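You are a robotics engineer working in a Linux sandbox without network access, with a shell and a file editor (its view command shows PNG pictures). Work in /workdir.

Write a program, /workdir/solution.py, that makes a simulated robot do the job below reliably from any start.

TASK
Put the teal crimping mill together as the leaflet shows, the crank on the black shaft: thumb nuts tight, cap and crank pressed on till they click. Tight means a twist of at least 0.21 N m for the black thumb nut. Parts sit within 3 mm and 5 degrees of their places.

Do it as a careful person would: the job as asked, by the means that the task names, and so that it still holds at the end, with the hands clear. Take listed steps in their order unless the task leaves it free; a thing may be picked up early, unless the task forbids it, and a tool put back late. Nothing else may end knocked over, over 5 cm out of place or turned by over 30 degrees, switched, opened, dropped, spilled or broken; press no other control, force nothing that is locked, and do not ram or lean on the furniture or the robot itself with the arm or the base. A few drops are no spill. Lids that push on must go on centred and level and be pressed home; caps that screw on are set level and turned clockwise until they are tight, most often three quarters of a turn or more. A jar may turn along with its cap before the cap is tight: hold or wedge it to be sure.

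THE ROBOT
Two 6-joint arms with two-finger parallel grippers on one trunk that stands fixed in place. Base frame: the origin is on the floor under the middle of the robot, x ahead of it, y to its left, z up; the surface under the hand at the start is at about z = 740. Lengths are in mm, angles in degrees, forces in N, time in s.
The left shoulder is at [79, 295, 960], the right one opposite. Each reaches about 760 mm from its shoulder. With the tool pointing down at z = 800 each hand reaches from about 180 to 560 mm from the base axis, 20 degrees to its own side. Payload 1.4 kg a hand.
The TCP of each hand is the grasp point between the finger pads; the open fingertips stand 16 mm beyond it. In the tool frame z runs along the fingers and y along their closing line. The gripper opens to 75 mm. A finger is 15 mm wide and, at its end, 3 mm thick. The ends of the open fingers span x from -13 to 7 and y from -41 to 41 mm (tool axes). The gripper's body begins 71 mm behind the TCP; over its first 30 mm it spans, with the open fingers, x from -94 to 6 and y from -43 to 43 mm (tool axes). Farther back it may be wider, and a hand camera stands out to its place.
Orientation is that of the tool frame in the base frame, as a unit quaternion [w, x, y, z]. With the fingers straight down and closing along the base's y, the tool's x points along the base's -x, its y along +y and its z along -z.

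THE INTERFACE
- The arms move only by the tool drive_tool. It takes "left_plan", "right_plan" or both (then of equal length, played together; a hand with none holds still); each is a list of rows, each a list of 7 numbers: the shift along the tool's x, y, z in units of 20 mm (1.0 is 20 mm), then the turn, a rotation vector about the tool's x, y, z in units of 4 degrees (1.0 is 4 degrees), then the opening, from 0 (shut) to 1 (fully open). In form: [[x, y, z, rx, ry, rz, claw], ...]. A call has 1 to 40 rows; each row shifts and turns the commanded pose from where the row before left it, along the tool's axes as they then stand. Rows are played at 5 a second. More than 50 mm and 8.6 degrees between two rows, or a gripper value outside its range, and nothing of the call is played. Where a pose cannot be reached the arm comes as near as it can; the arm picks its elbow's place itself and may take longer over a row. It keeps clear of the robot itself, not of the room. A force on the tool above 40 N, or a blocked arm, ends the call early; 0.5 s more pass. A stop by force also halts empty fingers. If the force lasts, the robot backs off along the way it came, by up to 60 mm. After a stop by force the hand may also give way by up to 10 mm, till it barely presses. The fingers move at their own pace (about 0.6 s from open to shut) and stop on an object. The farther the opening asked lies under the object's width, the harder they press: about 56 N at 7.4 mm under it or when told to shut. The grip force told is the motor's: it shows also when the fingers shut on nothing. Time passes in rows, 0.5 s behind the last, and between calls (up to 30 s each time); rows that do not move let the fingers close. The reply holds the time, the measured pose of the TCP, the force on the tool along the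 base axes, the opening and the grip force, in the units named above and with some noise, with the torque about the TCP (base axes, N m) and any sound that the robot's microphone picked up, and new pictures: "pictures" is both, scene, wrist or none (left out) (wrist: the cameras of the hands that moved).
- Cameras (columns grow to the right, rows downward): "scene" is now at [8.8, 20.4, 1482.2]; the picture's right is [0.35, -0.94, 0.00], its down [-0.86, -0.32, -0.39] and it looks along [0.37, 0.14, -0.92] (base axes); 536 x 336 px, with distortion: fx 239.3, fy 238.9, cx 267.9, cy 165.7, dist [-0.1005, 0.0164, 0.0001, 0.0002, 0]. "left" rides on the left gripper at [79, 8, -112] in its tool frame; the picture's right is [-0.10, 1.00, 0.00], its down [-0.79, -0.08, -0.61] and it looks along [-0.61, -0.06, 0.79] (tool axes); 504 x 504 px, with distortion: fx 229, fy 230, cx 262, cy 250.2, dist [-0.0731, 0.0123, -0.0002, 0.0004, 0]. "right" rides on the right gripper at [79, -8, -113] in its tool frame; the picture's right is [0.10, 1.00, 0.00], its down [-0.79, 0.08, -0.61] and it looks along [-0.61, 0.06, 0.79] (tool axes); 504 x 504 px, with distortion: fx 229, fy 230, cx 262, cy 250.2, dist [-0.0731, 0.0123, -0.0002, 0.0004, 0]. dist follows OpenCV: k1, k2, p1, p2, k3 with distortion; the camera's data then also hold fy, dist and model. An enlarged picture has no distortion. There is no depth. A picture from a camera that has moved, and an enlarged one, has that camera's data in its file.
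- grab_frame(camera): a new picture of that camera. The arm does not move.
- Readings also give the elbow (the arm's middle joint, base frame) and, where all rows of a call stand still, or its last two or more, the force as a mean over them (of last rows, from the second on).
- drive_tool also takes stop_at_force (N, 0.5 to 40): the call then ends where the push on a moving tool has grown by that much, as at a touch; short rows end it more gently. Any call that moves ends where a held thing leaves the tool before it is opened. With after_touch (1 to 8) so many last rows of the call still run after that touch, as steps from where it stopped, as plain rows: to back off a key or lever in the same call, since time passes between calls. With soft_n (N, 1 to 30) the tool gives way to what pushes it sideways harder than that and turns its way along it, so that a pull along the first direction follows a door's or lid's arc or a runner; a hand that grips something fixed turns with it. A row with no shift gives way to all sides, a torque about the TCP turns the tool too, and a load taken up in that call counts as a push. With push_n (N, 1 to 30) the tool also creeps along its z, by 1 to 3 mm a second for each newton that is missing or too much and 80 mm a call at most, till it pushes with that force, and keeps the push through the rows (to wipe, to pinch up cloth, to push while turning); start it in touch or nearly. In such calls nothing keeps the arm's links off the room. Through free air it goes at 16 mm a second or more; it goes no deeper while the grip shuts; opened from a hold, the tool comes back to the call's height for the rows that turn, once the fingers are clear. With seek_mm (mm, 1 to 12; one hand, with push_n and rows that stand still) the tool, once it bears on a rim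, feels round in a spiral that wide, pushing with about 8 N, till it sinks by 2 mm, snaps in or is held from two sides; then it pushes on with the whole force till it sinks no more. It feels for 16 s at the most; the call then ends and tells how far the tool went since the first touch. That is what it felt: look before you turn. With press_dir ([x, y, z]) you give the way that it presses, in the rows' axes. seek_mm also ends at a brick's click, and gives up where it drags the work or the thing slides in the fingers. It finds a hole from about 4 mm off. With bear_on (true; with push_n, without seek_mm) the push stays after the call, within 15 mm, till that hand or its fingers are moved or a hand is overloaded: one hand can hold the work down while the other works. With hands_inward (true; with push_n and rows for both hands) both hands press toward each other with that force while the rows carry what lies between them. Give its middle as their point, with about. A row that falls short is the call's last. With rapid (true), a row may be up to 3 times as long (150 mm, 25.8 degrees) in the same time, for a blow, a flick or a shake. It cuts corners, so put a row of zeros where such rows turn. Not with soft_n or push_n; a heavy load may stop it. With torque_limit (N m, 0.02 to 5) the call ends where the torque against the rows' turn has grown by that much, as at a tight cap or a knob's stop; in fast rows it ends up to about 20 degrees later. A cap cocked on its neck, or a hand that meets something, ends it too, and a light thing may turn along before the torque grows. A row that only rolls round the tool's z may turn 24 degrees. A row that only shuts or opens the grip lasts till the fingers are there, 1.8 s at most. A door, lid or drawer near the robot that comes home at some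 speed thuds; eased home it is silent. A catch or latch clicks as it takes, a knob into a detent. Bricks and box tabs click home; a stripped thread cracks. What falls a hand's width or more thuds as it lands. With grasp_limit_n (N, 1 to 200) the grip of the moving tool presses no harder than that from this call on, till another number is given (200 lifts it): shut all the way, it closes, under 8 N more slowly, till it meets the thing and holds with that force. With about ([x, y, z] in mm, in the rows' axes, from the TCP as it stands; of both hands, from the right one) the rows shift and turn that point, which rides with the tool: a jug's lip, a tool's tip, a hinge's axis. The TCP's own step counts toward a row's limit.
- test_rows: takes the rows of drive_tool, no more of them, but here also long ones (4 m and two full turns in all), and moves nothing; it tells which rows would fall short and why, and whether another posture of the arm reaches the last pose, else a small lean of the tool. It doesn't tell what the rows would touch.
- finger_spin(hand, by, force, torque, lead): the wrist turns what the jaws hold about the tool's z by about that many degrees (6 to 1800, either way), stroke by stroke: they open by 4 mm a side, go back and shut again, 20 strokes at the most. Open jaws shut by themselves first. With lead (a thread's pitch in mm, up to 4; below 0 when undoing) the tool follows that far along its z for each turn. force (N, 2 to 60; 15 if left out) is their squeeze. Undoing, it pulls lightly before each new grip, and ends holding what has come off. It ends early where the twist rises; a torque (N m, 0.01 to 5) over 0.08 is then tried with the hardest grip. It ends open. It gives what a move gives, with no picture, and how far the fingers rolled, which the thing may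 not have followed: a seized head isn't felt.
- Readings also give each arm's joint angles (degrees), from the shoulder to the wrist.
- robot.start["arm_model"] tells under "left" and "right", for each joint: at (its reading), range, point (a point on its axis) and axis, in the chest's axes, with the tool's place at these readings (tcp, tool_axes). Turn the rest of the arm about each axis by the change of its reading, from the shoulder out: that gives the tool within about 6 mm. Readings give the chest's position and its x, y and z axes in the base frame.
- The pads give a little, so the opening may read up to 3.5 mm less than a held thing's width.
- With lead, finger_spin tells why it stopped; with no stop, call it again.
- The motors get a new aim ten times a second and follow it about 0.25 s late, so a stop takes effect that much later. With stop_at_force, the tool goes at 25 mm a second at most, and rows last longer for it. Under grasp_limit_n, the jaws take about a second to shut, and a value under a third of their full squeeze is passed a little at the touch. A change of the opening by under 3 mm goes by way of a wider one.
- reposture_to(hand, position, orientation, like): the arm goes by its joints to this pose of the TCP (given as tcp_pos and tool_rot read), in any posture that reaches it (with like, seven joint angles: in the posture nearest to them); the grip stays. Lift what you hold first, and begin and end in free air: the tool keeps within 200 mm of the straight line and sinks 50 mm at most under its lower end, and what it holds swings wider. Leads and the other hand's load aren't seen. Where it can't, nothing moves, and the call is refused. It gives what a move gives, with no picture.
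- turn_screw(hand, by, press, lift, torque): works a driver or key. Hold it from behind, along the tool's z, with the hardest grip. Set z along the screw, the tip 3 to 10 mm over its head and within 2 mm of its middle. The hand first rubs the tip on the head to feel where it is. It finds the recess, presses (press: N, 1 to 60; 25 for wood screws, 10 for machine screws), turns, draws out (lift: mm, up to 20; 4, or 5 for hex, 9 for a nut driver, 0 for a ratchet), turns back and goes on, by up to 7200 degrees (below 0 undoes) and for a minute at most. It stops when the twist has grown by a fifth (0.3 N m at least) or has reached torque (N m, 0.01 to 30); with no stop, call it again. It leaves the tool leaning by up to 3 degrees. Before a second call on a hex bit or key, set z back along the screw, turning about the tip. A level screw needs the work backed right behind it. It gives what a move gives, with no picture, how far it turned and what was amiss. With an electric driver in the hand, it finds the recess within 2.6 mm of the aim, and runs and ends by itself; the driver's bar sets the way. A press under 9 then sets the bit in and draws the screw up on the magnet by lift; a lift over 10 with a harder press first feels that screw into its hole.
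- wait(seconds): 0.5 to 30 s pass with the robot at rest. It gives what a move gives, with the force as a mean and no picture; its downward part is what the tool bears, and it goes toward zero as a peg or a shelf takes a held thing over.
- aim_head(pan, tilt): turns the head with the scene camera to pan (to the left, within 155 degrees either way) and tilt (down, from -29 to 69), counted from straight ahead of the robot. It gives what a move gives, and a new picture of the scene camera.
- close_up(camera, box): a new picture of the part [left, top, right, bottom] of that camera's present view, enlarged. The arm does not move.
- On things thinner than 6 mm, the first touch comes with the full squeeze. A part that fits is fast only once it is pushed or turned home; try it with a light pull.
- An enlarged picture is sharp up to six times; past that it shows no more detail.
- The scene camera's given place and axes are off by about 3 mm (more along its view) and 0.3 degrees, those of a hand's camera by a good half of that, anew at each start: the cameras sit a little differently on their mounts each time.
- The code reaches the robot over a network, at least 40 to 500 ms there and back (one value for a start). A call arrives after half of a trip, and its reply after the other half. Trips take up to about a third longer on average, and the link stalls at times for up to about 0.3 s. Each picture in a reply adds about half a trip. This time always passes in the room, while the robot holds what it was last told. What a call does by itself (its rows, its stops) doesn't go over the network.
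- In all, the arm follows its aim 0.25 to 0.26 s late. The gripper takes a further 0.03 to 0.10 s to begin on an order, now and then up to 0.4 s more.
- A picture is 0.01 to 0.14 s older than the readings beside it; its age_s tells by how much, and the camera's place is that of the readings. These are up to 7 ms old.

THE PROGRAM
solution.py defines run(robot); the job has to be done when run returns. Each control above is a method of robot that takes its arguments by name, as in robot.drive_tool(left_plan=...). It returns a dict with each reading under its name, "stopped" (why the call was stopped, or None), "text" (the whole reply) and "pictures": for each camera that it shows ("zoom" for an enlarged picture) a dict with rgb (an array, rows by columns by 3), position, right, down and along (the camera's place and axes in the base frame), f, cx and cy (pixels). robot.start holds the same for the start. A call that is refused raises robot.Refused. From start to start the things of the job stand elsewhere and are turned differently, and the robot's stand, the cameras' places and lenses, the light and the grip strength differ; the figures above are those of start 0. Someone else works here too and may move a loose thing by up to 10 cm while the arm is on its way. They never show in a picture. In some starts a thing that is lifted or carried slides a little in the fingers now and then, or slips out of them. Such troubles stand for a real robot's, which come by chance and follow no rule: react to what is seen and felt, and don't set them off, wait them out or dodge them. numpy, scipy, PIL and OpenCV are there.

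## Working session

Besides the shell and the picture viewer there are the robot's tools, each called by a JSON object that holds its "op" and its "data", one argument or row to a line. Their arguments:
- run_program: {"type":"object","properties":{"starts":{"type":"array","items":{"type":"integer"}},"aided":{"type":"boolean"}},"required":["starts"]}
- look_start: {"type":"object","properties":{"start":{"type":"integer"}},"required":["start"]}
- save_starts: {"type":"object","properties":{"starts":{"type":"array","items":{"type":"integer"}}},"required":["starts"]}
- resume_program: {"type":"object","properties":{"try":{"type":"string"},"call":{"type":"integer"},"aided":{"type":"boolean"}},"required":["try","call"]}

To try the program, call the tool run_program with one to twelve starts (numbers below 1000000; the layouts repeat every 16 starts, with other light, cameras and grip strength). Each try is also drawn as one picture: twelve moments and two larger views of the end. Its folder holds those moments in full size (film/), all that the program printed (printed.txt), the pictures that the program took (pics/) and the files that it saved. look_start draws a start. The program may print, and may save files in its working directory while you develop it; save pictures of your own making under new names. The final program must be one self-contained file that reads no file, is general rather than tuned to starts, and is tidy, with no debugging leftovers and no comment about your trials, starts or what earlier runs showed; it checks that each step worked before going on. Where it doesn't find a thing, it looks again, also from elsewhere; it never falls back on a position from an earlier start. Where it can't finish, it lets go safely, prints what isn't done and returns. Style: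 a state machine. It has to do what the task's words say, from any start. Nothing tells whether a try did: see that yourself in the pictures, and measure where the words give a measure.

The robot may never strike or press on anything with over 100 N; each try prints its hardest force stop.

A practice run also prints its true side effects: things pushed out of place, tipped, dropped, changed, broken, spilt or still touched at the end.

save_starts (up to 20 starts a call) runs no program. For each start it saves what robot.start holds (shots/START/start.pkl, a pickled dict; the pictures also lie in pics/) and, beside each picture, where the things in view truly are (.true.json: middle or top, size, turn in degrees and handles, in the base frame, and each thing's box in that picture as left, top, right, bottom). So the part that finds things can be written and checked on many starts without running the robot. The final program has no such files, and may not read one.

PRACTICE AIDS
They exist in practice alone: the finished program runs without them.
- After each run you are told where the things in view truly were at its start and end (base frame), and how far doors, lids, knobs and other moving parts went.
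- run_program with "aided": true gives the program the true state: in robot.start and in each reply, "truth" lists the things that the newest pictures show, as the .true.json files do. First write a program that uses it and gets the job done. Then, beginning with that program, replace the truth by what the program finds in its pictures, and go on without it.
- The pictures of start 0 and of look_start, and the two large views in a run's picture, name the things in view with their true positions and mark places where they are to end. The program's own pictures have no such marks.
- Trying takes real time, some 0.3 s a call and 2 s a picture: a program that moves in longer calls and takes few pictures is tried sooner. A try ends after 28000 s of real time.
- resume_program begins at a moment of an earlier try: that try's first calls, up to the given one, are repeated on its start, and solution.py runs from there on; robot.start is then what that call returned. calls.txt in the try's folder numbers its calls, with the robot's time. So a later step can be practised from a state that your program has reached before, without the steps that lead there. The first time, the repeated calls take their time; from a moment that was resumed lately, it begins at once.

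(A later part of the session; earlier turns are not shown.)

```bash
cd /workdir; ls; wc -l dev/src/*.py solution.py; cat /tmp/exp.py; cat dev/dbgmk.sh; cat dev/ov.sh; cat dev/tr.sh
```

```text
__pycache__
dev
pics
runs
shots
solution.py
start0
    90 dev/src/a_math.py
    67 dev/src/b_kin.py
   389 dev/src/c_vision.py
   100 dev/src/d_parts.py
   144 dev/src/e_survey.py
   290 dev/src/f_arm.py
   242 dev/src/g_plan.py
   703 dev/src/h_job.py
  2132 solution.py
  4157 total
def setup(job):
    job.todo=[s for s in STEPS if s.kind is not NUT]
#!/bin/bash
# usage: [STOP=n] dbgmk.sh [state-pickle] [experiment.py]  -> traced solution.py
cd /workdir; python - "$@" <<'P'
import sys,re,glob,os
src=''.join(open(f).read() for f in sorted(glob.glob('dev/src/*.py')))
assert src.count('state = state()')==1
src=src.replace('state = state()','state = _traced(self, state)')
res=repr('/workdir/'+sys.argv[1]) if len(sys.argv)>1 and sys.argv[1]!='-' else None
open('solution.py','w').write(src+f'\nRESUME={res}\nSTOP={os.environ.get("STOP",99)}\n'+(open(sys.argv[2]).read() if len(sys.argv)>2 else '')+open('dev/trace.py').read())
P
python -m py_compile solution.py
#!/bin/bash
# overview of a run: plans, troubles, call numbers and times
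cd /workdir; for d in "$@"; do echo "== $d"; awk '/^plan/{printf "\n%s %s %s %s:",$2,$3,$4,$5} /^ +[0-9.]+ (left|right) (final|stage)/{printf " %s %s %s l%s |",$1,$2,$3,$5} /^(approach|insert|release|screw|tighten|press|swing|put_down|recover|survey|revisit) /{gsub(/[][]/,"",$2);printf " %s%s",substr($1,1,3),$2} /^  !!/{printf " <%s>",substr($0,6,60)} /height/{printf " h%s",$2} /^[A-Za-z.]*Error/{printf " %s",$0}' runs/$d/trace.txt; echo; done
#!/bin/bash
# show the trace of the last (or given) run from a pattern on; V=1 shows drive calls too
cd /workdir; d=${2:-$(ls -d runs/* | tail -1)}; echo $d
sed -n "/${1:-.}/,\$p" $d/trace.txt | sed -E 's/ +/ /g; s/\[ /[/g; s/ \]/]/g; s/drive_ //; s/sight_//; s/-0\. /0 /g; s/-0\.\]/0]/g; s/([0-9])\.( |\])/\1\2/g' | cut -c1-${W:-220} | ( [ -n "$V" ] && cat || grep -vE '^ [0-9]+ [lr] n[0-9]+ F \[[^]]*\] w [0-9.]+$' )
```

{"op": "run_program", "data": {
  "starts": [1,6,2,5],
  "aided": true
}}

```text
start 1: the program ran to its end; ended at 685 s after 445 calls; force stops 0; side effects: none; picture: runs/030_start1/film.png
truly, at the start (base frame, mm): brass bush middle [375.0, 348.0, 749.0], turned 104.0 degrees; silver shafted roller middle [279.0, 211.0, 754.0], turned 151.0 degrees; nylon gear middle [312.0, -57.0, 748.0], turned 68.0 degrees; brass bush middle [593.0, 41.0, 749.0], turned 128.0 degrees; black shafted roller middle [523.0, 290.0, 808.0], turned -64.0 degrees; nylon gear middle [421.0, -97.0, 748.0], turned -76.0 degrees; bridge bar middle [546.0, -179.0, 762.0], turned -97.0 degrees; black thumb nut middle [309.0, 82.0, 748.0], turned 67.0 degrees; black thumb nut middle [388.0, 51.0, 748.0], turned 175.0 degrees; red shaft cap middle [401.0, 125.0, 746.0], turned 85.0 degrees; red crank middle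 [302.0, -197.0, 749.0], turned -1.0 degrees; roller block middle [538.0, 258.0, 753.0], turned -64.0 degrees; parts board middle [520.0, -175.0, 752.0], turned -97.0 degrees; pink crepe daisy middle [463.0, 460.0, 781.0], turned -90.0 degrees; large petal middle [354.0, -410.0, 767.0], turned 0.0 degrees; name plate middle [348.0, 515.0, 769.0], turned -90.0 degrees
truly, at the end (base frame, mm): silver shafted roller middle [478.0, 55.0, 804.0], turned 102.0 degrees; nylon gear middle [478.0, 55.0, 843.0], turned 20.0 degrees; brass bush middle [478.0, 25.0, 757.0], turned 89.0 degrees; black shafted roller middle [478.0, 26.0, 808.0], turned 137.0 degrees; nylon gear middle [478.0, 25.0, 843.0], turned -4.0 degrees; bridge bar middle [478.0, 41.0, 831.0], turned -90.0 degrees; black thumb nut middle [309.0, 82.0, 748.0], turned 67.0 degrees; black thumb nut middle [388.0, 51.0, 748.0], turned 175.0 degrees; red shaft cap middle [478.0, 55.0, 858.0], turned -13.0 degrees; red crank middle [479.0, 4.0, 877.0], turned -89.0 degrees; large petal middle [354.0, -550.0, 767.0], turned 0.0 degrees; large petal middle [354.0, -480.0, 767.0], turned 0.0 degrees; name plate middle [348.0, 515.0, 769.0], turned -90.0 degrees; petal drying bar middle [323.0, -515.0, 750.0], turned -90.0 degrees; large petal middle [354.0, -620.0, 767.0], turned 0.0 degrees; large petal middle [354.0, -410.0, 767.0], turned 0.0 degrees
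Trouble: the fingers missed the gear.
The mill is put together.

start 6: the program ran to its end; ended at 436 s after 246 calls; force stops 0; side effects: none; picture: runs/030_start6/film.png
truly, at the start (base frame, mm): brass bush middle [300.0, 289.0, 749.0], turned 157.0 degrees; silver shafted roller middle [250.0, 111.0, 754.0], turned 111.0 degrees; nylon gear middle [274.0, -46.0, 748.0], turned 4.0 degrees; brass bush middle [188.0, 243.0, 749.0], turned -119.0 degrees; black shafted roller middle [376.0, 232.0, 808.0], turned -83.0 degrees; nylon gear middle [211.0, -269.0, 748.0], turned -134.0 degrees; bridge bar middle [450.0, -290.0, 762.0], turned -51.0 degrees; black thumb nut middle [512.0, -41.0, 748.0], turned 1.0 degrees; black thumb nut middle [307.0, 11.0, 748.0], turned -146.0 degrees; red shaft cap middle [489.0, 46.0, 746.0], turned 51.0 degrees; red crank middle [261.0, -143.0, 749.0], turned 81.0 degrees; large petal middle [254.0, -510.0, 767.0], turned 0.0 degrees; large petal middle [254.0, -580.0, 767.0], turned 0.0 degrees; large petal middle [384.0, -510.0, 767.0], turned 0.0 degrees; roller block middle [380.0, 197.0, 753.0], turned -83.0 degrees; large petal middle [384.0, -580.0, 767.0], turned 0.0 degrees
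truly, at the end (base frame, mm): silver shafted roller middle [378.0, -45.0, 804.0], turned 53.0 degrees; nylon gear middle [274.0, -46.0, 748.0], turned 4.0 degrees; brass bush middle [378.0, -75.0, 757.0], turned 46.0 degrees; black shafted roller middle [378.0, -75.0, 808.0], turned -87.0 degrees; nylon gear middle [211.0, -269.0, 748.0], turned -134.0 degrees; bridge bar middle [378.0, -60.0, 831.0], turned 90.0 degrees; black thumb nut middle [512.0, -41.0, 748.0], turned 1.0 degrees; black thumb nut middle [307.0, 11.0, 748.0], turned -146.0 degrees; red shaft cap middle [489.0, 46.0, 746.0], turned 51.0 degrees; red crank middle [261.0, -143.0, 749.0], turned 81.0 degrees; large petal middle [254.0, -510.0, 767.0], turned 0.0 degrees; large petal middle [254.0, -580.0, 767.0], turned 0.0 degrees; name plate middle [248.0, 415.0, 769.0], turned -90.0 degrees; large petal middle [384.0, -510.0, 767.0], turned 0.0 degrees; dry foam block middle [253.0, 635.0, 766.0], turned -88.0 degrees; large petal middle [384.0, -580.0, 767.0], turned 0.0 degrees
Trouble: the right hand was stopped: out of reach.
Trouble: the right hand was stopped: out of reach.
Trouble: the right hand was stopped: out of reach.
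Trouble: the right hand was stopped: out of reach.
Trouble: the right hand was stopped: out of reach.
Trouble: the right hand was stopped: out of reach.
Trouble: the right hand was stopped: out of reach.
Trouble: the right hand was stopped: out of reach.
Trouble: the right hand was stopped: out of reach.
Trouble: the right hand was stopped: out of reach.
Trouble: the right hand was stopped: out of reach.
While letting go: the right hand was stopped: out of reach.
Not done: gear (left), gear (right), shaft cap (left), crank (right)

start 2: the program ran to its end; ended at 724 s after 475 calls; force stops 0; side effects: none; picture: runs/030_start2/film.png
truly, at the start (base frame, mm): brass bush middle [390.0, 308.0, 749.0], turned 131.0 degrees; silver shafted roller middle [588.0, 321.0, 754.0], turned 72.0 degrees; nylon gear middle [369.0, -193.0, 748.0], turned -36.0 degrees; brass bush middle [321.0, 269.0, 749.0], turned -12.0 degrees; black shafted roller middle [522.0, 219.0, 808.0], turned -94.0 degrees; nylon gear middle [402.0, 157.0, 748.0], turned 87.0 degrees; bridge bar middle [521.0, -262.0, 762.0], turned -84.0 degrees; black thumb nut middle [313.0, 121.0, 748.0], turned -86.0 degrees; black thumb nut middle [549.0, -9.0, 748.0], turned -162.0 degrees; red shaft cap middle [312.0, -79.0, 746.0], turned -140.0 degrees; red crank middle [372.0, -3.0, 749.0], turned -9.0 degrees; name plate middle [348.0, 465.0, 769.0], turned -90.0 degrees; slotted block middle [348.0, 465.0, 749.0], turned -90.0 degrees; pink crepe daisy middle [463.0, 410.0, 781.0], turned -90.0 degrees; dry foam block middle [353.0, 685.0, 766.0], turned -88.0 degrees; stem block middle [498.0, 450.0, 757.0], turned -90.0 degrees
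truly, at the end (base frame, mm): brass bush middle [478.0, 5.0, 757.0], turned -9.0 degrees; silver shafted roller middle [477.0, 5.0, 804.0], turned 109.0 degrees; nylon gear middle [478.0, -25.0, 843.0], turned 35.0 degrees; brass bush middle [478.0, -25.0, 757.0], turned -85.0 degrees; black shafted roller middle [478.0, -26.0, 808.0], turned -48.0 degrees; nylon gear middle [478.0, 5.0, 843.0], turned 85.0 degrees; bridge bar middle [478.0, -10.0, 831.0], turned 90.0 degrees; black thumb nut middle [313.0, 121.0, 748.0], turned -86.0 degrees; black thumb nut middle [549.0, -9.0, 748.0], turned -162.0 degrees; red shaft cap middle [477.0, 5.0, 858.0], turned -27.0 degrees; red crank middle [478.0, -47.0, 877.0], turned -91.0 degrees; large petal middle [354.0, -530.0, 767.0], turned 0.0 degrees; large petal middle [354.0, -460.0, 767.0], turned 0.0 degrees; name plate middle [348.0, 465.0, 769.0], turned -90.0 degrees; large petal middle [354.0, -600.0, 767.0], turned 0.0 degrees; petal drying bar middle [323.0, -565.0, 750.0], turned -90.0 degrees
Trouble: the bridge bar is not seen in the fingers.
Trouble: the right hand was stopped: stopped in row 1 (right hand): the held thing left the tool; the commanded pose is now the measured one.
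Trouble: the right hand was stopped: stopped in row 7 (right hand): the held thing left the tool; the commanded pose is now the measured one.
The mill is put together.

start 5: the program ran to its end; ended at 725 s after 478 calls; force stops 0; side effects: none; picture: runs/030_start5/film.png
truly, at the start (base frame, mm): brass bush middle [563.0, 157.0, 749.0], turned -81.0 degrees; silver shafted roller middle [361.0, 64.0, 754.0], turned -107.0 degrees; nylon gear middle [615.0, 91.0, 748.0], turned -6.0 degrees; brass bush middle [579.0, 404.0, 749.0], turned -40.0 degrees; black shafted roller middle [487.0, 290.0, 808.0], turned -58.0 degrees; nylon gear middle [387.0, 167.0, 748.0], turned 36.0 degrees; bridge bar middle [492.0, -149.0, 762.0], turned -79.0 degrees; black thumb nut middle [342.0, -2.0, 748.0], turned -5.0 degrees; black thumb nut middle [574.0, -48.0, 748.0], turned 118.0 degrees; red shaft cap middle [378.0, 118.0, 746.0], turned 86.0 degrees; red crank middle [330.0, -70.0, 749.0], turned -124.0 degrees; parts board middle [466.0, -154.0, 752.0], turned -79.0 degrees; roller block middle [506.0, 260.0, 753.0], turned -58.0 degrees; large petal middle [354.0, -360.0, 767.0], turned 0.0 degrees; large petal middle [354.0, -430.0, 767.0], turned 0.0 degrees; large petal middle [484.0, -360.0, 767.0], turned 0.0 degrees
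truly, at the end (base frame, mm): brass bush middle [477.0, 75.0, 757.0], turned -13.0 degrees; silver shafted roller middle [478.0, 105.0, 804.0], turned 87.0 degrees; nylon gear middle [477.0, 75.0, 843.0], turned 64.0 degrees; brass bush middle [478.0, 105.0, 757.0], turned -17.0 degrees; black shafted roller middle [477.0, 75.0, 808.0], turned 11.0 degrees; nylon gear middle [478.0, 105.0, 843.0], turned -27.0 degrees; bridge bar middle [477.0, 90.0, 831.0], turned -90.0 degrees; black thumb nut middle [342.0, -2.0, 748.0], turned -5.0 degrees; black thumb nut middle [574.0, -48.0, 748.0], turned 118.0 degrees; red shaft cap middle [478.0, 105.0, 858.0], turned -91.0 degrees; red crank middle [477.0, 54.0, 877.0], turned -91.0 degrees; large petal middle [354.0, -500.0, 767.0], turned 0.0 degrees; large petal middle [354.0, -570.0, 767.0], turned 0.0 degrees; name plate middle [348.0, 565.0, 769.0], turned -90.0 degrees; large petal middle [354.0, -430.0, 767.0], turned 0.0 degrees; petal drying bar middle [323.0, -465.0, 750.0], turned -90.0 degrees
Trouble: the fingers missed the gear.
Trouble: something holds up the left hand.
The mill is put together.
```

```bash
cd /workdir; dev/ov.sh 030_start1 030_start6 030_start2 030_start5; cat runs/030_start1/printed.txt | tail -20; ls runs/030_start1
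```

```text
== 030_start1
 sur1
[8] t=5 brass bush: 0.7 left final l0 | app15 ins28 rel39 h-0.7 sur44
[52] t=100 brass bush: 1.3 left final l38 | app54 ins69 rel80 h-0.1 sur85
[94] t=157 silver shafted: 1.6 left final l60 | app96 ins108 rel120 h-0.2 sur125
[133] t=211 black shafted: 0.1 left final l22 | app135 ins149 rel160 h-1.5 sur165
[173] t=267 bridge bar: 5.1 right final l32 | app181 ins194 rel212 h0.4 sur217
[225] t=343 gear (left): 0.0 left final l12 | app227 <the fingers missed the gear> rec237 sur240
[248] t=374 gear (left): 0.0 left final l12 | app250 ins262 rel272 h0.3 sur277
[285] t=427 gear (right): 0.1 right final l22 | app287 ins302 rel313 h-0.4 sur318
[326] t=487 shaft cap: 0.6 left final l12 | app328 ins339 rel348 h-0.1 sur359
[368] t=543 crank (right): 4.4 right final l90 | app370 ins385 rel396 h1.4 pre401 h0.7 h-0.5 swi417 h-0.3 h-0.7 swi432 h-0.6 h-0.4
== 030_start6
 sur1
[8] t=6 brass bush: 0.7 left final l0 | app15 ins28 rel39 h-0.5 sur44
[52] t=107 brass bush: 2.2 left final l25 | app54 ins68 rel79 h0.3 sur84
[92] t=173 silver shafted: 9.3 left stage l90 | app94
[96] t=184 silver shafted: 3.5 left final l60 |
[98] t=184 silver shafted: 7.4 left final l70 | app100 ins112 rel125 h-0.3 sur130
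[138] t=242 black shafted: 0.0 left final l12 | app140 ins155 rel169 h-2.3 sur174
[182] t=304 bridge bar: 3.0 right final l32 | app189 ins204 rel217 h0.2 sur222 <the right hand was stopped: out of reach> rec224 sur224 <the right hand was stopped: out of reach> rec226 sur226 <the right hand was stopped: out of reach> rec228 sur228 <the right hand was stopped: out of reach> rec230 sur230 <the right hand was stopped: out of reach> rec232 sur232 <the right hand was stopped: out of reach> rec234 sur234 <the right hand was stopped: out of reach> rec236 sur236 <the right hand was stopped: out of reach> rec238 sur238 <the right hand was stopped: out of reach> rec240 sur240 <the right hand was stopped: out of reach> rec242 sur242 <the right hand was stopped: out of reach>
== 030_start2
 sur1
[8] t=5 brass bush: 0.7 left final l0 | app15 ins29 rel40 h-0.3 sur45
[53] t=102 brass bush: 1.3 left final l38 | app55 ins70 rel81 h-0.2 sur86
[94] t=157 silver shafted: 8.7 left stage l115 | app96 put106 sur113
[121] t=196 silver shafted: 1.7 left final l68 | app123 ins136 rel147 h-0.2 sur152
[161] t=252 black shafted: 0.1 left final l22 | app163 ins180 rel191 h-1.5 sur196
[204] t=312 bridge bar: 3.2 right final l32 | app211 <the bridge bar is not seen in the fingers> rec218 sur219 <the right hand was stopped: stopped in row 1 (right hand): t> rec220 sur220
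[228] t=350 bridge bar: 4.4 right final l32 | app230 ins241 rel262 h0.4 sur267
[275] t=422 gear (left): 0.1 left final l22 | app277 ins289 rel299 h0.6 sur304
[312] t=472 gear (right): 0.1 right final l22 | app314 ins325 rel339 <the right hand was stopped: stopped in row 7 (right hand): t> rec342 rev344 h0.7 h0.7 sur353
[361] t=553 shaft cap: 0.7 left final l22 | app363 ins381 rel390 h0.0 sur401
[410] t=618 crank (right): 3.6 right final l60 | app412 ins427 rel439 h0.8 pre444 h0.9 h-0.9 swi460 h0.1 h0.8
== 030_start5
 sur1
[8] t=5 brass bush: 1.3 left final l38 | app15 ins29 rel40 h-0.0 sur45
[54] t=97 brass bush: 1.4 left final l32 | app56 ins67 rel78 h-0.0 sur83
[91] t=152 silver shafted: 1.6 right final l60 | app98 ins112 rel129 h-0.2 sur134
[144] t=232 black shafted: 0.0 left final l12 | app146 ins161 rel172 h-2.1 sur177
[185] t=287 bridge bar: 9.8 right stage l12 | app187 put196 sur202
[211] t=329 bridge bar: 3.0 left final l32 | app213 ins224 rel236 h0.2 sur241
[249] t=382 gear (left): 0.0 left final l12 | app251 ins264 rel276 h0.7 sur281
[289] t=435 gear (right): 2.8 left final l32 | app291 <the fingers missed the gear> rec298 sur301
[310] t=466 gear (right): 4.3 left final l44 | app312 <something holds up the left hand> rec322 sur324
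[332] t=497 gear (right): 5.5 left final l44 | app334 ins347 rel359 h0.6 sur364
[372] t=554 shaft cap: 0.6 left final l12 | app374 ins385 rel393 h-0.1 sur404
[413] t=611 crank (right): 3.2 right final l90 | app415 ins429 rel440 h1.7 pre445 h-0.4 h-1.6 swi463 h-2.1 h-1.5
Trouble: the fingers missed the gear.
The mill is put together.
calls.txt
film
film.png
fits.pkl
ov
pics
printed.txt
solution.py
st
trace.txt
```

View /workdir/runs/030_start1/film.png

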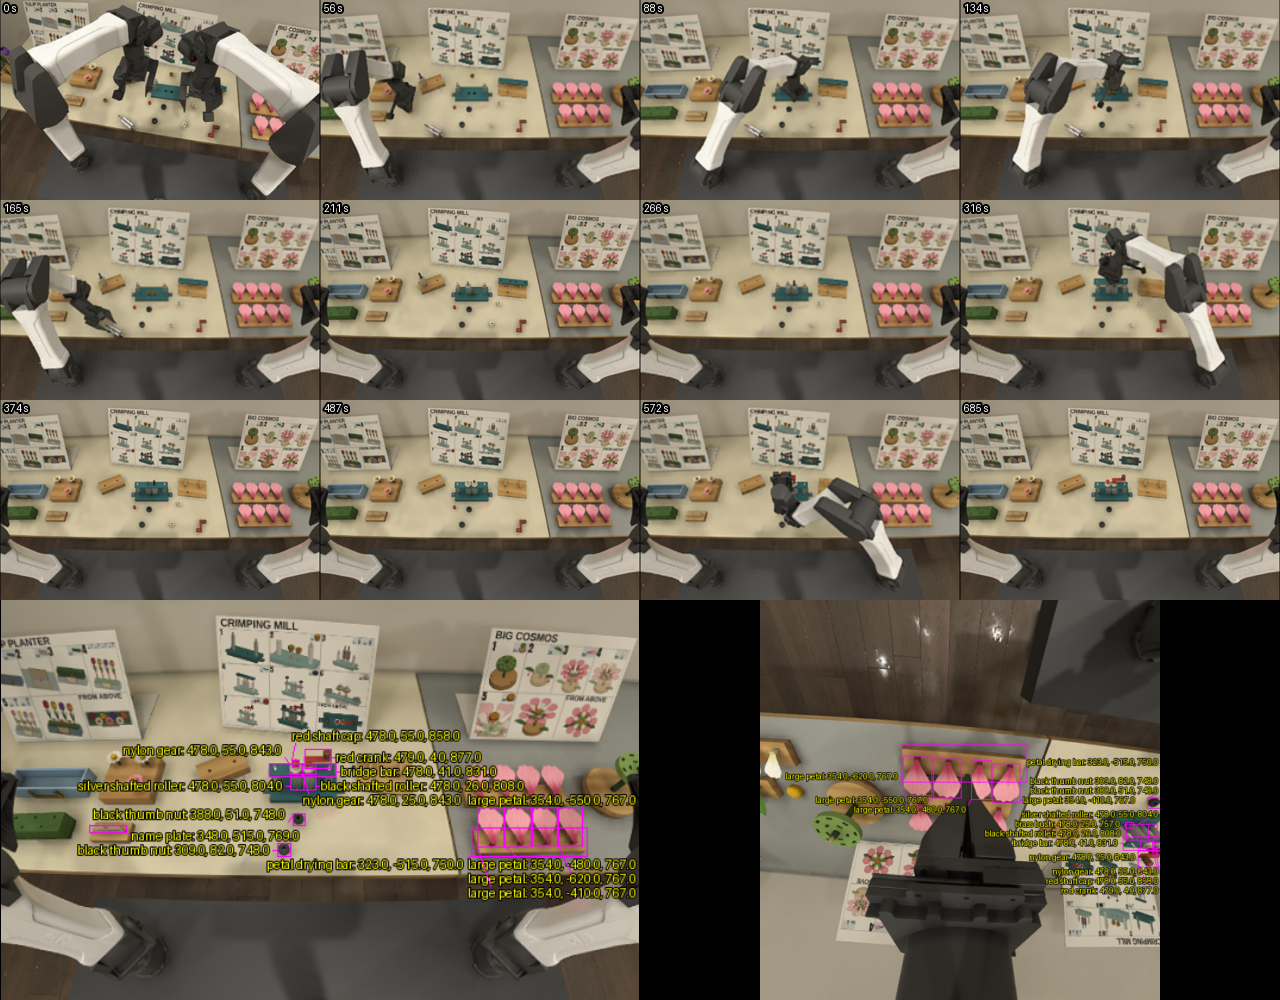

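```bash
cd /workdir; cat dev/src/h_job.py | head -380
```

```text
# --------------------------------------------------------------------- job

class Step:
    """One part to fit and its seat on the mill.

    Heights are counted from the seat: at slide the part first touches, below guided it can only go the right way,
    and at rest it comes to lie until it is screwed or pressed.
    """

    def __init__(self, kind, y, z, slide, guided, rest=0.0):
        self.kind, self.seat, self.slide, self.guided, self.rest = kind, shift(0, y, z), slide, guided, rest
        self.name = kind.name + (" (left)" if y > 0 else " (right)" if y < 0 else "")


STEPS = [Step(BUSH, ROLLER_Y, BUSH_SEAT, 8, 4.5), Step(BUSH, -ROLLER_Y, BUSH_SEAT, 8, 4.5),
         Step(SILVER, ROLLER_Y, BUSH_SEAT, 18, 7), Step(BLACK, -ROLLER_Y, BUSH_SEAT, 18, 7),
         Step(BRIDGE, 0, POST_TOP, 42, 6),
         Step(NUT, POST_Y, BRIDGE_TOP, 12, 9, 7.3), Step(NUT, -POST_Y, BRIDGE_TOP, 12, 9, 7.3),
         Step(GEAR, ROLLER_Y, BRIDGE_TOP, 25, 15), Step(GEAR, -ROLLER_Y, BRIDGE_TOP, 34, 20),
         Step(CAP, ROLLER_Y, 111.5, 8.5, 5.5, 3), Step(CRANK, -ROLLER_Y, 111.5, 17.5, 11, 4)]
SEARCH_ORDER = [BRIDGE, NUT, BLACK, CRANK, BUSH, CAP, SILVER, GEAR]
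HEAD_POSES = [(0, 60), (14, 54), (-14, 65)]
PROBES = [(0, 0), (0, 0), (1.2, 0), (-1.2, 0), (0, 0), (2.5, 0), (-2.5, 0)]
TWIST, DETOUR, PATIENCE = 0.38, 4.0, 10
EXACT = spread(0.05, 0.05, 0.05, 0.01, 0.01, 0.01)


class Move:
    """A planned carry of a part by one arm, from the stand at which it is grasped to the one where it is put."""

    def __init__(self, cost, part, arm, way, source, target, final):
        self.cost, self.part, self.arm, self.way = cost, part, arm, way
        self.source, self.target, self.final = source, target, final


def levelled(kind, pose, stand):
    """The stand, spun like the pose where the part is round."""
    if kind.symmetry:
        return stand
    return stand @ turn(z=rotvec(inverse(stand) @ pose)[2])


def from_above(point, width, depth, floor=None):
    """Grasps round an upright axis, from all sides."""
    return [pinch(point, lean, width, depth, floor, spin) for lean in (12, 0, 24, 36) for spin in range(0, 360, 20)]


class Crew:
    """Both arms and the cameras: getting about, and seeing where things are."""

    def __init__(self, robot):
        self.link = Link(robot)
        self.arms = [Arm(self.link, name) for name in ("left", "right")]
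        self.room = Room([Part(step.kind) for step in STEPS])
        self.done, self.upset = [], set()

    @staticmethod
    def park_pose(arm):
        return tool_pose((200, 520 * arm.kin.side, 1020))

    def swing_aside(self):
        """Take both hands from where they start, high over the bench, out of the head camera's view."""
        plans = {}
        for arm in self.arms:
            step = difference(self.park_pose(arm), arm.read)
            aims = [nudged(arm.aim, step * (k + 1) / 16) for k in range(16)]
            plans[arm.name + "_plan"], arm.aim = arm.rows(aims), aims[-1]
        self.link.call("drive_tool", **plans)
        for arm in self.arms:
            arm.take_reading()

    def park(self, but=None):
        for arm in self.arms:
            if arm is not but and np.linalg.norm((arm.pose - self.park_pose(arm))[:3, 3]) > 60:
                self.follow(arm, self.park_pose(arm))

    def travel(self, arm, goal):
        """Go to a pose by a free way; the other arm is parked first."""
        self.park(but=arm)
        self.follow(arm, goal)

    def follow(self, arm, goal):
        way = self.room.route(arm, goal)
        if way is None:
            raise Trouble(f"no free way for the {arm.name} hand")
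        knots, last, poses = [], arm.read, [arm.kin.forward(q) for q in way]
        for index, q in enumerate(way):
            ahead = difference(poses[min(index + 1, len(way) - 1)], last)
            pace = min(38, 12 + min(index, len(way) - index))
            if index == len(way) - 1 or np.linalg.norm(ahead[:3]) > pace or np.linalg.norm(ahead[3:]) > pace / 5.2:
                knots.append(q)
                last = poses[index]
        try:
            arm.glide(knots)
            arm.settle(goal, 4, 2)
        except Trouble:
            reached = int(np.argmin([np.linalg.norm(q - arm.angles) for q in knots]))
            if reached:
                arm.glide(knots[:reached][:-9:-1])
            raise

    def head_survey(self, pan, tilt):
        view = View(self.link.call("aim_head", pan=pan, tilt=tilt)["pictures"]["scene"])
        local = apply(inverse(view.pose), WORK_AREA)
        rays = local[:, :2] / local[:, 2:]
        low, size = rays.min(0), np.ptp(rays, axis=0) / (3, 2)
        edge = np.array([(a, b) for a in (-0.03, 0.5, 1.03) for b in (-0.03, 0.5, 1.03)])
        tiles = [apply(view.pose, 500 * np.c_[low + size * (edge + cell), np.ones(9)]) for cell in np.ndindex(3, 2)]
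        return Survey(View(stitch([self.link.close_up("scene", view, tile) for tile in tiles])))

    def find_mill(self, survey):
        score, pose = max(survey.find(MILL, [], MILL.rests), key=lambda entry: entry[0], default=(0, None))
        if score > ALIKE:
            self.room.mill.pose = shift(*pose[:2, 3], BENCH) @ turn(z=(heading(pose[:2, 0]) + 90) % 180 - 90)

    def unseen(self):
        return [part for part in self.room.parts if not (part.seen or part.mounted)]

    def find_parts(self, survey):
        """Check the loose parts where they were last known, and search for those that are not there."""
        for part in self.unseen():
            part.seen = part.pose is not None and survey.confirms(part, self.room.bodies(part))
        for kind in SEARCH_ORDER:
            missing = [part for part in self.unseen() if part.kind is kind]
            rests = kind.rests if kind in self.upset else kind.laid_out
            for score, pose in survey.find(kind, self.room.bodies(*self.unseen()), rests) if missing else ():
                taken = [part.middle for part in self.room.parts if part.seen or part.mounted]
                say('      found', kind.name, round(score, 2), apply(pose, kind.middle), round(pose[2, 2], 1))
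                if missing and score > ALIKE and all(np.linalg.norm(apply(pose, kind.middle) - m) > 15 for m in taken):
                    part = missing.pop()
                    part.pose, part.seen = pose, True
            self.upset.update(part.kind for part in missing)

    def assembly(self):
        return MILL.solids + [Moved(solid, step.seat[:3, 3]) for step, _ in self.done if step.kind is not CRANK
                              for solid in step.kind.solids]

    def sight_mill(self, arm, views, tries=1200):
        """Correct the hand's pose by pictures of the mill."""
        pose, fits = self.room.mill.pose, []
        if arm.part:
            arm.part.pose = arm.pose @ arm.grip
        others = self.room.bodies(self.room.mill, *(part for _, part in self.done))
        for width in (1, 2.5):
            if not fits or fits[0].support < 0.38:
                prior = width * arm.prior(pose, EXACT)
                fits.append(align(views, self.assembly(), pose, prior, others, int(tries * width)))
        fit = max(fits, key=lambda fit: fit.support)
        if fit.support < 0.24 or fit.count < 40:
            raise Trouble(f"the {arm.name} hand's camera does not make out the mill")
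        arm.learn(views, fit, pose, EXACT)

    def sight_grip(self, arm, views):
        """Measure how the held part sits in the fingers; a small tilt of a small part cannot be told."""
        kind, tool, views = arm.part.kind, arm.pose, [arm.attach(view) for view in views]
        pose, fits = tool @ arm.grip, []
        for sigmas in ((2.5, 0.7, 2.5, 0.2, 0.2, 0.2), (4, 0.7, 4, 1.2, 6, 1.5)):
            prior = np.kron(np.eye(2), tool[:3, :3]) @ spread(*sigmas)
            prior[:3] += np.radians(np.cross(prior[3:].T, pose[:3, 3] - apply(tool, (0, 0, 8)))).T
            fits.append(align(views, kind.solids, pose, prior, self.room.bodies(arm.part), 1500))
        tilted = kind.size > 30 and np.linalg.norm(difference(fits[1].pose, pose)[3:]) > 45 / kind.size
        fit = fits[int(fits[1].support > fits[0].support + (-0.005 if tilted else 0.06))]
        if fit.support < 0.2:
            raise Trouble(f"the {kind.name} is not seen in the fingers")
        arm.part.pose = fit.pose
        arm.grip = inverse(tool) @ arm.part.pose

    def sight_both(self, arm):
        """Look at the held part and at the mill."""
        kind, pose = arm.part.kind, arm.pose @ arm.grip
        spots = apply(pose, [(0, y, -4) for y in (-POST_Y, POST_Y)] if kind is BRIDGE else [(0, 0, 6)])
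        views = [arm.look()]
        views.append(arm.look(min(spots, key=lambda spot: np.linalg.norm(spot - views[0].eye)), 30))
        self.sight_mill(arm, views)
        self.sight_grip(arm, views if kind.size > 30 else views[::-1])

    def sight_part(self, arm, part):
        """Look at a loose part from close by and correct its pose and the hand's."""
        kind, pose = part.kind, part.pose
        own = spread(4, 4, 3, 2.5, 2.5, 4) if kind is CRANK else spread(4, 4, 0.5, 0.3, 0.3, 3)
        view, others = arm.look(part.middle, kind.size + 22), self.room.bodies(part)
        guesses = [pose]
        if kind in (SILVER, BLACK) and abs(pose[2, 2]) < 0.5:
            guesses.append(pose @ shift(z=48) @ turn(y=180) @ shift(z=-48))
        elif kind in self.upset:
            own[5, 5] = 10
            for rest in kind.stages:
                poses = [shift(*part.middle[:2], BENCH) @ turn(z=yaw) @ rest for yaw in kind.yaws(rest, 20)]
                seen = best_fit(view, kind, poses, arm.prior(pose, own), others)[1]
                if seen is not None:
                    guesses.append(min(poses, key=lambda guess: np.linalg.norm(difference(seen, guess)[3:])))
        fits = [align([view], kind.solids, guess, arm.prior(guess, own), others, 2500) for guess in guesses]
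        scores = [likeness(view, kind, fit, others) for fit in fits]
        best = int(np.argmax(scores))
        say('      likeness', np.round(scores, 2).tolist())
        if scores[best] < 0.22:
            part.pose = None if not part.seen else pose
            raise Trouble(f"the {kind.name} is not where it was")
        part.pose = arm.learn([view], fits[best], guesses[best], own)

    def sight_mounted(self, arm, part):
        """Look at a part on the mill and correct its height, and the way it points."""
        kind = part.kind
        views = [arm.look(), arm.look(part.middle, kind.size + 14)]
        self.sight_mill(arm, views)
        prior = spread(0.6, 0.6, 3, 30 / kind.size / 2, 30 / kind.size / 2, 8 if kind is CRANK else 0.5)
        fit = align(views[::-1], kind.solids, part.pose, prior, self.room.bodies(part), 1500)
        if fit.support < 0.22:
            return False
        spin = rotvec(inverse(part.pose) @ fit.pose)[2] if kind is CRANK else 0
        part.pose = shift(z=fit.pose[2, 3] - part.pose[2, 3]) @ part.pose @ turn(z=spin)
        return True

    def calibrate(self, arm):
        """Learn the arm's errors from its fingers and from two views of the mill."""
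        mill = self.room.mill.pose
        bearing = heading(mill[:2, 3] - arm.kin.base[:2])
        arm.opening, fingers = FULL_OPENING, False
        for yaw, tilt, back, height in ((bearing * 0.3, 10, 85, 190), (bearing * 1.3, 25, 40, 150)):
            spot = mill[:3, 3] + turn(z=bearing)[:3, :3] @ (-back, 0, height + 30 * (len(self.done) > 3))
            while arm.kin.margin(arm.solve(tool_pose(spot, yaw, tilt))[0]) < 8:
                spot -= turn(z=bearing)[:3, :3] @ (10, 0, 0)
            self.travel(arm, tool_pose(spot, yaw, tilt))
            fingers = fingers or arm.fit_fingers()
            self.sight_mill(arm, [arm.look()], 5000)
        arm.calibrated = True


class Job(Crew):
    """The state machine; each state returns the next one, and a Trouble leads to recover."""

    def __init__(self, robot):
        super().__init__(robot)
        self.ways = {kind: grasps(kind) for kind in SEARCH_ORDER}
        self.todo, self.move, self.troubles = list(STEPS), None, 0
        self.secured, self.pressed, self.drag, self.random = False, False, 0.0, np.random.default_rng(1)

    @property
    def step(self):
        return self.todo[0]

    @property
    def seat(self):
        return self.room.mill.pose @ self.step.seat

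    # ---- choosing

    def seats(self):
        """The poses in which the part of this step may go on, and what each costs."""
        if self.step.kind is CRANK:
            yaws = np.arange(-180, 180, 15)
            return [self.seat @ turn(z=yaw - 90) for yaw in yaws], np.minimum(np.abs(yaws), 1 + np.abs(yaws) / 180)
        yaws = (0, 180) if self.step.kind is BRIDGE else (0,)
        return [self.seat @ turn(z=yaw) for yaw in yaws], np.zeros(len(yaws))

    def best_move(self, part, held=None):
        """The cheapest carry toward the seat; where a new grip is needed, it ends on the bench."""
        kind, ways, (seats, extra) = part.kind, self.ways[part.kind], self.seats()
        dislike = np.array([way.cost for way in ways])
        goal = Reach(self.room, self.arms, part, seats, ways, self.step.slide + 8, True)
        source = Reach(self.room, self.arms, part, [kind.squared(part.pose)], ways, 30, False)
        stands, onward, first = goal.stand, goal.cost + extra[:, None, None], source.cost[0] + dislike
        if held:
            first = np.full(first.shape, np.inf)
            first[self.arms.index(held.arm), ways.index(held.way)] = 0
        places = self.room.free_places(part) if held or (first + onward).min() > DETOUR + 1 else []
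        if places:
            stage = Reach(self.room, self.arms, part, places, ways, 30, False, 30)
            stands = np.concatenate([stands, stage.stand])
            for _ in range(2):
                rest = np.minimum((stage.cost + dislike + onward.min(0)).min((1, 2)), 100 if held else np.inf)
                onward = np.concatenate([onward[:len(seats)], stage.cost + DETOUR + rest[:, None, None]])
        if held:
            onward[:len(seats)] = np.inf
        cost = first + onward
        k, i, j = np.unravel_index(cost.argmin(), cost.shape)
        return Move(cost[k, i, j], part, self.arms[i], ways[j], source.stand[0, i, j], stands[k, i, j], k < len(seats))

    def reach_over(self, ways, turns=(0,)):
        """Bring a hand over the mounted part so that it can follow it through the turns; gives the grasp, or None."""
        part, options = self.move.part, []
        for arm in self.arms:
            for way in ways:
                tools = np.array([part.pose @ turn(z=spin) @ way.pose for spin in turns])
                tools = np.concatenate([tools[:1] @ shift(z=-STANDOFF), tools])
                costs = self.room.cost(arm, tools, way.width + LOOSE, [part])
                own = body_gap(part.kind.solids, apply(way.pose, hand_points(way.width + LOOSE))).min()
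                cost = costs.mean() + costs.max() + way.cost + 0.3 * (arm is not self.move.arm) + ramp(own, 2, 0) * 9
                options.append((cost + 0.5 * self.troubles * self.random.random(), arm, way))
        cost, arm, way = min(options, key=lambda option: option[0])
        if not np.isfinite(cost):
            return None
        if not arm.calibrated:
            self.calibrate(arm)
        self.move.arm, self.move.way, arm.opening = arm, way, way.width + LOOSE
        self.travel(arm, part.pose @ way.pose @ shift(z=-STANDOFF))
        arm.settle(part.pose @ way.pose @ shift(z=-STANDOFF), 1.5, 2)
        self.check_mounted()
        return way

    def close_in(self):
        """Go from over the mounted part into the chosen grasp."""
        arm, tool = self.move.arm, self.move.part.pose @ self.move.way.pose
        arm.settle(tool @ shift(z=-16), 1.5, 2)
        self.sight_mill(arm, [arm.look()])
        arm.line(tool, pace=4)

    def check_mounted(self):
        move = self.move
        if not self.sight_mounted(move.arm, move.part):
            move.part.mounted = False
            self.upset.add(move.part.kind)
            raise Trouble(f"the {move.part.kind.name} is not seen on its seat")
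        say('      height', round(move.part.pose[2, 3] - self.seat[2, 3], 1), round(heading(move.part.pose[:2, 0])))

    def back_off(self, arm):
        arm.line(arm.pose @ shift(z=-STANDOFF), pace=5)

    # ---- states: finding and fetching

    def start(self):
        self.swing_aside()
        return self.survey

    def survey(self):
        """Look over the bench; a part that is not seen still counts as being in the way where it last was."""
        self.park()
        surveys = []
        for part in self.room.parts:
            part.seen = False
        for pan, tilt in HEAD_POSES:
            if not surveys or self.unseen():
                surveys.append(self.head_survey(pan, tilt))
                if self.room.mill.pose is None:
                    self.find_mill(surveys[-1])
                self.find_parts(surveys[-1])
        if self.room.mill.pose is None:
            raise Trouble("the base is not seen")
        self.room.chart(surveys[0])
        return self.plan

    def plan(self):
        kind, self.move, self.secured = self.step.kind, None, False
        moves = [self.best_move(part) for part in self.room.parts
                 if part.kind is kind and not part.mounted and part.pose is not None]
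        if not moves:
            raise Trouble(f"no {kind.name} is seen")
        move = min(moves, key=lambda move: move.cost + 5 * (not move.part.seen))
        if not np.isfinite(move.cost):
            raise Trouble(f"no hand can take the {kind.name} from where it lies")
        self.move, arm = move, move.arm
        if not arm.calibrated:
            self.calibrate(arm)
        arm.opening = move.way.width + APPROACH
        for stand in (move.source, move.target):
            if not arm.allows(stand @ move.way.pose):
                self.room.shunned.append((arm.name, stand @ move.way.pose, 12))
                self.troubles += 0.2
                return self.plan
        return self.approach

    def approach(self):
        move, arm, part = self.move, self.move.arm, self.move.part
        planned, grasp = part.pose, inverse(part.pose) @ move.source @ move.way.pose
        self.travel(arm, part.pose @ grasp @ shift(z=-STANDOFF))
        for _ in range(3):
            self.sight_part(arm, part)
            if np.linalg.norm(difference(part.pose, planned)) > 16:
                self.troubles += 0.25
                return self.plan
            hover = part.pose @ grasp @ shift(z=-STANDOFF)
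            if np.linalg.norm(difference(hover, arm.pose)) < 5:
                break
            arm.settle(hover, 1.5)
        arm.line(part.pose @ grasp @ shift(z=-14), pace=6)
        arm.line(part.pose @ grasp, pace=4)
        arm.settle(part.pose @ grasp, 1.5, 2)
        move.source = part.pose @ grasp @ inverse(move.way.pose)
        return self.grasp
```

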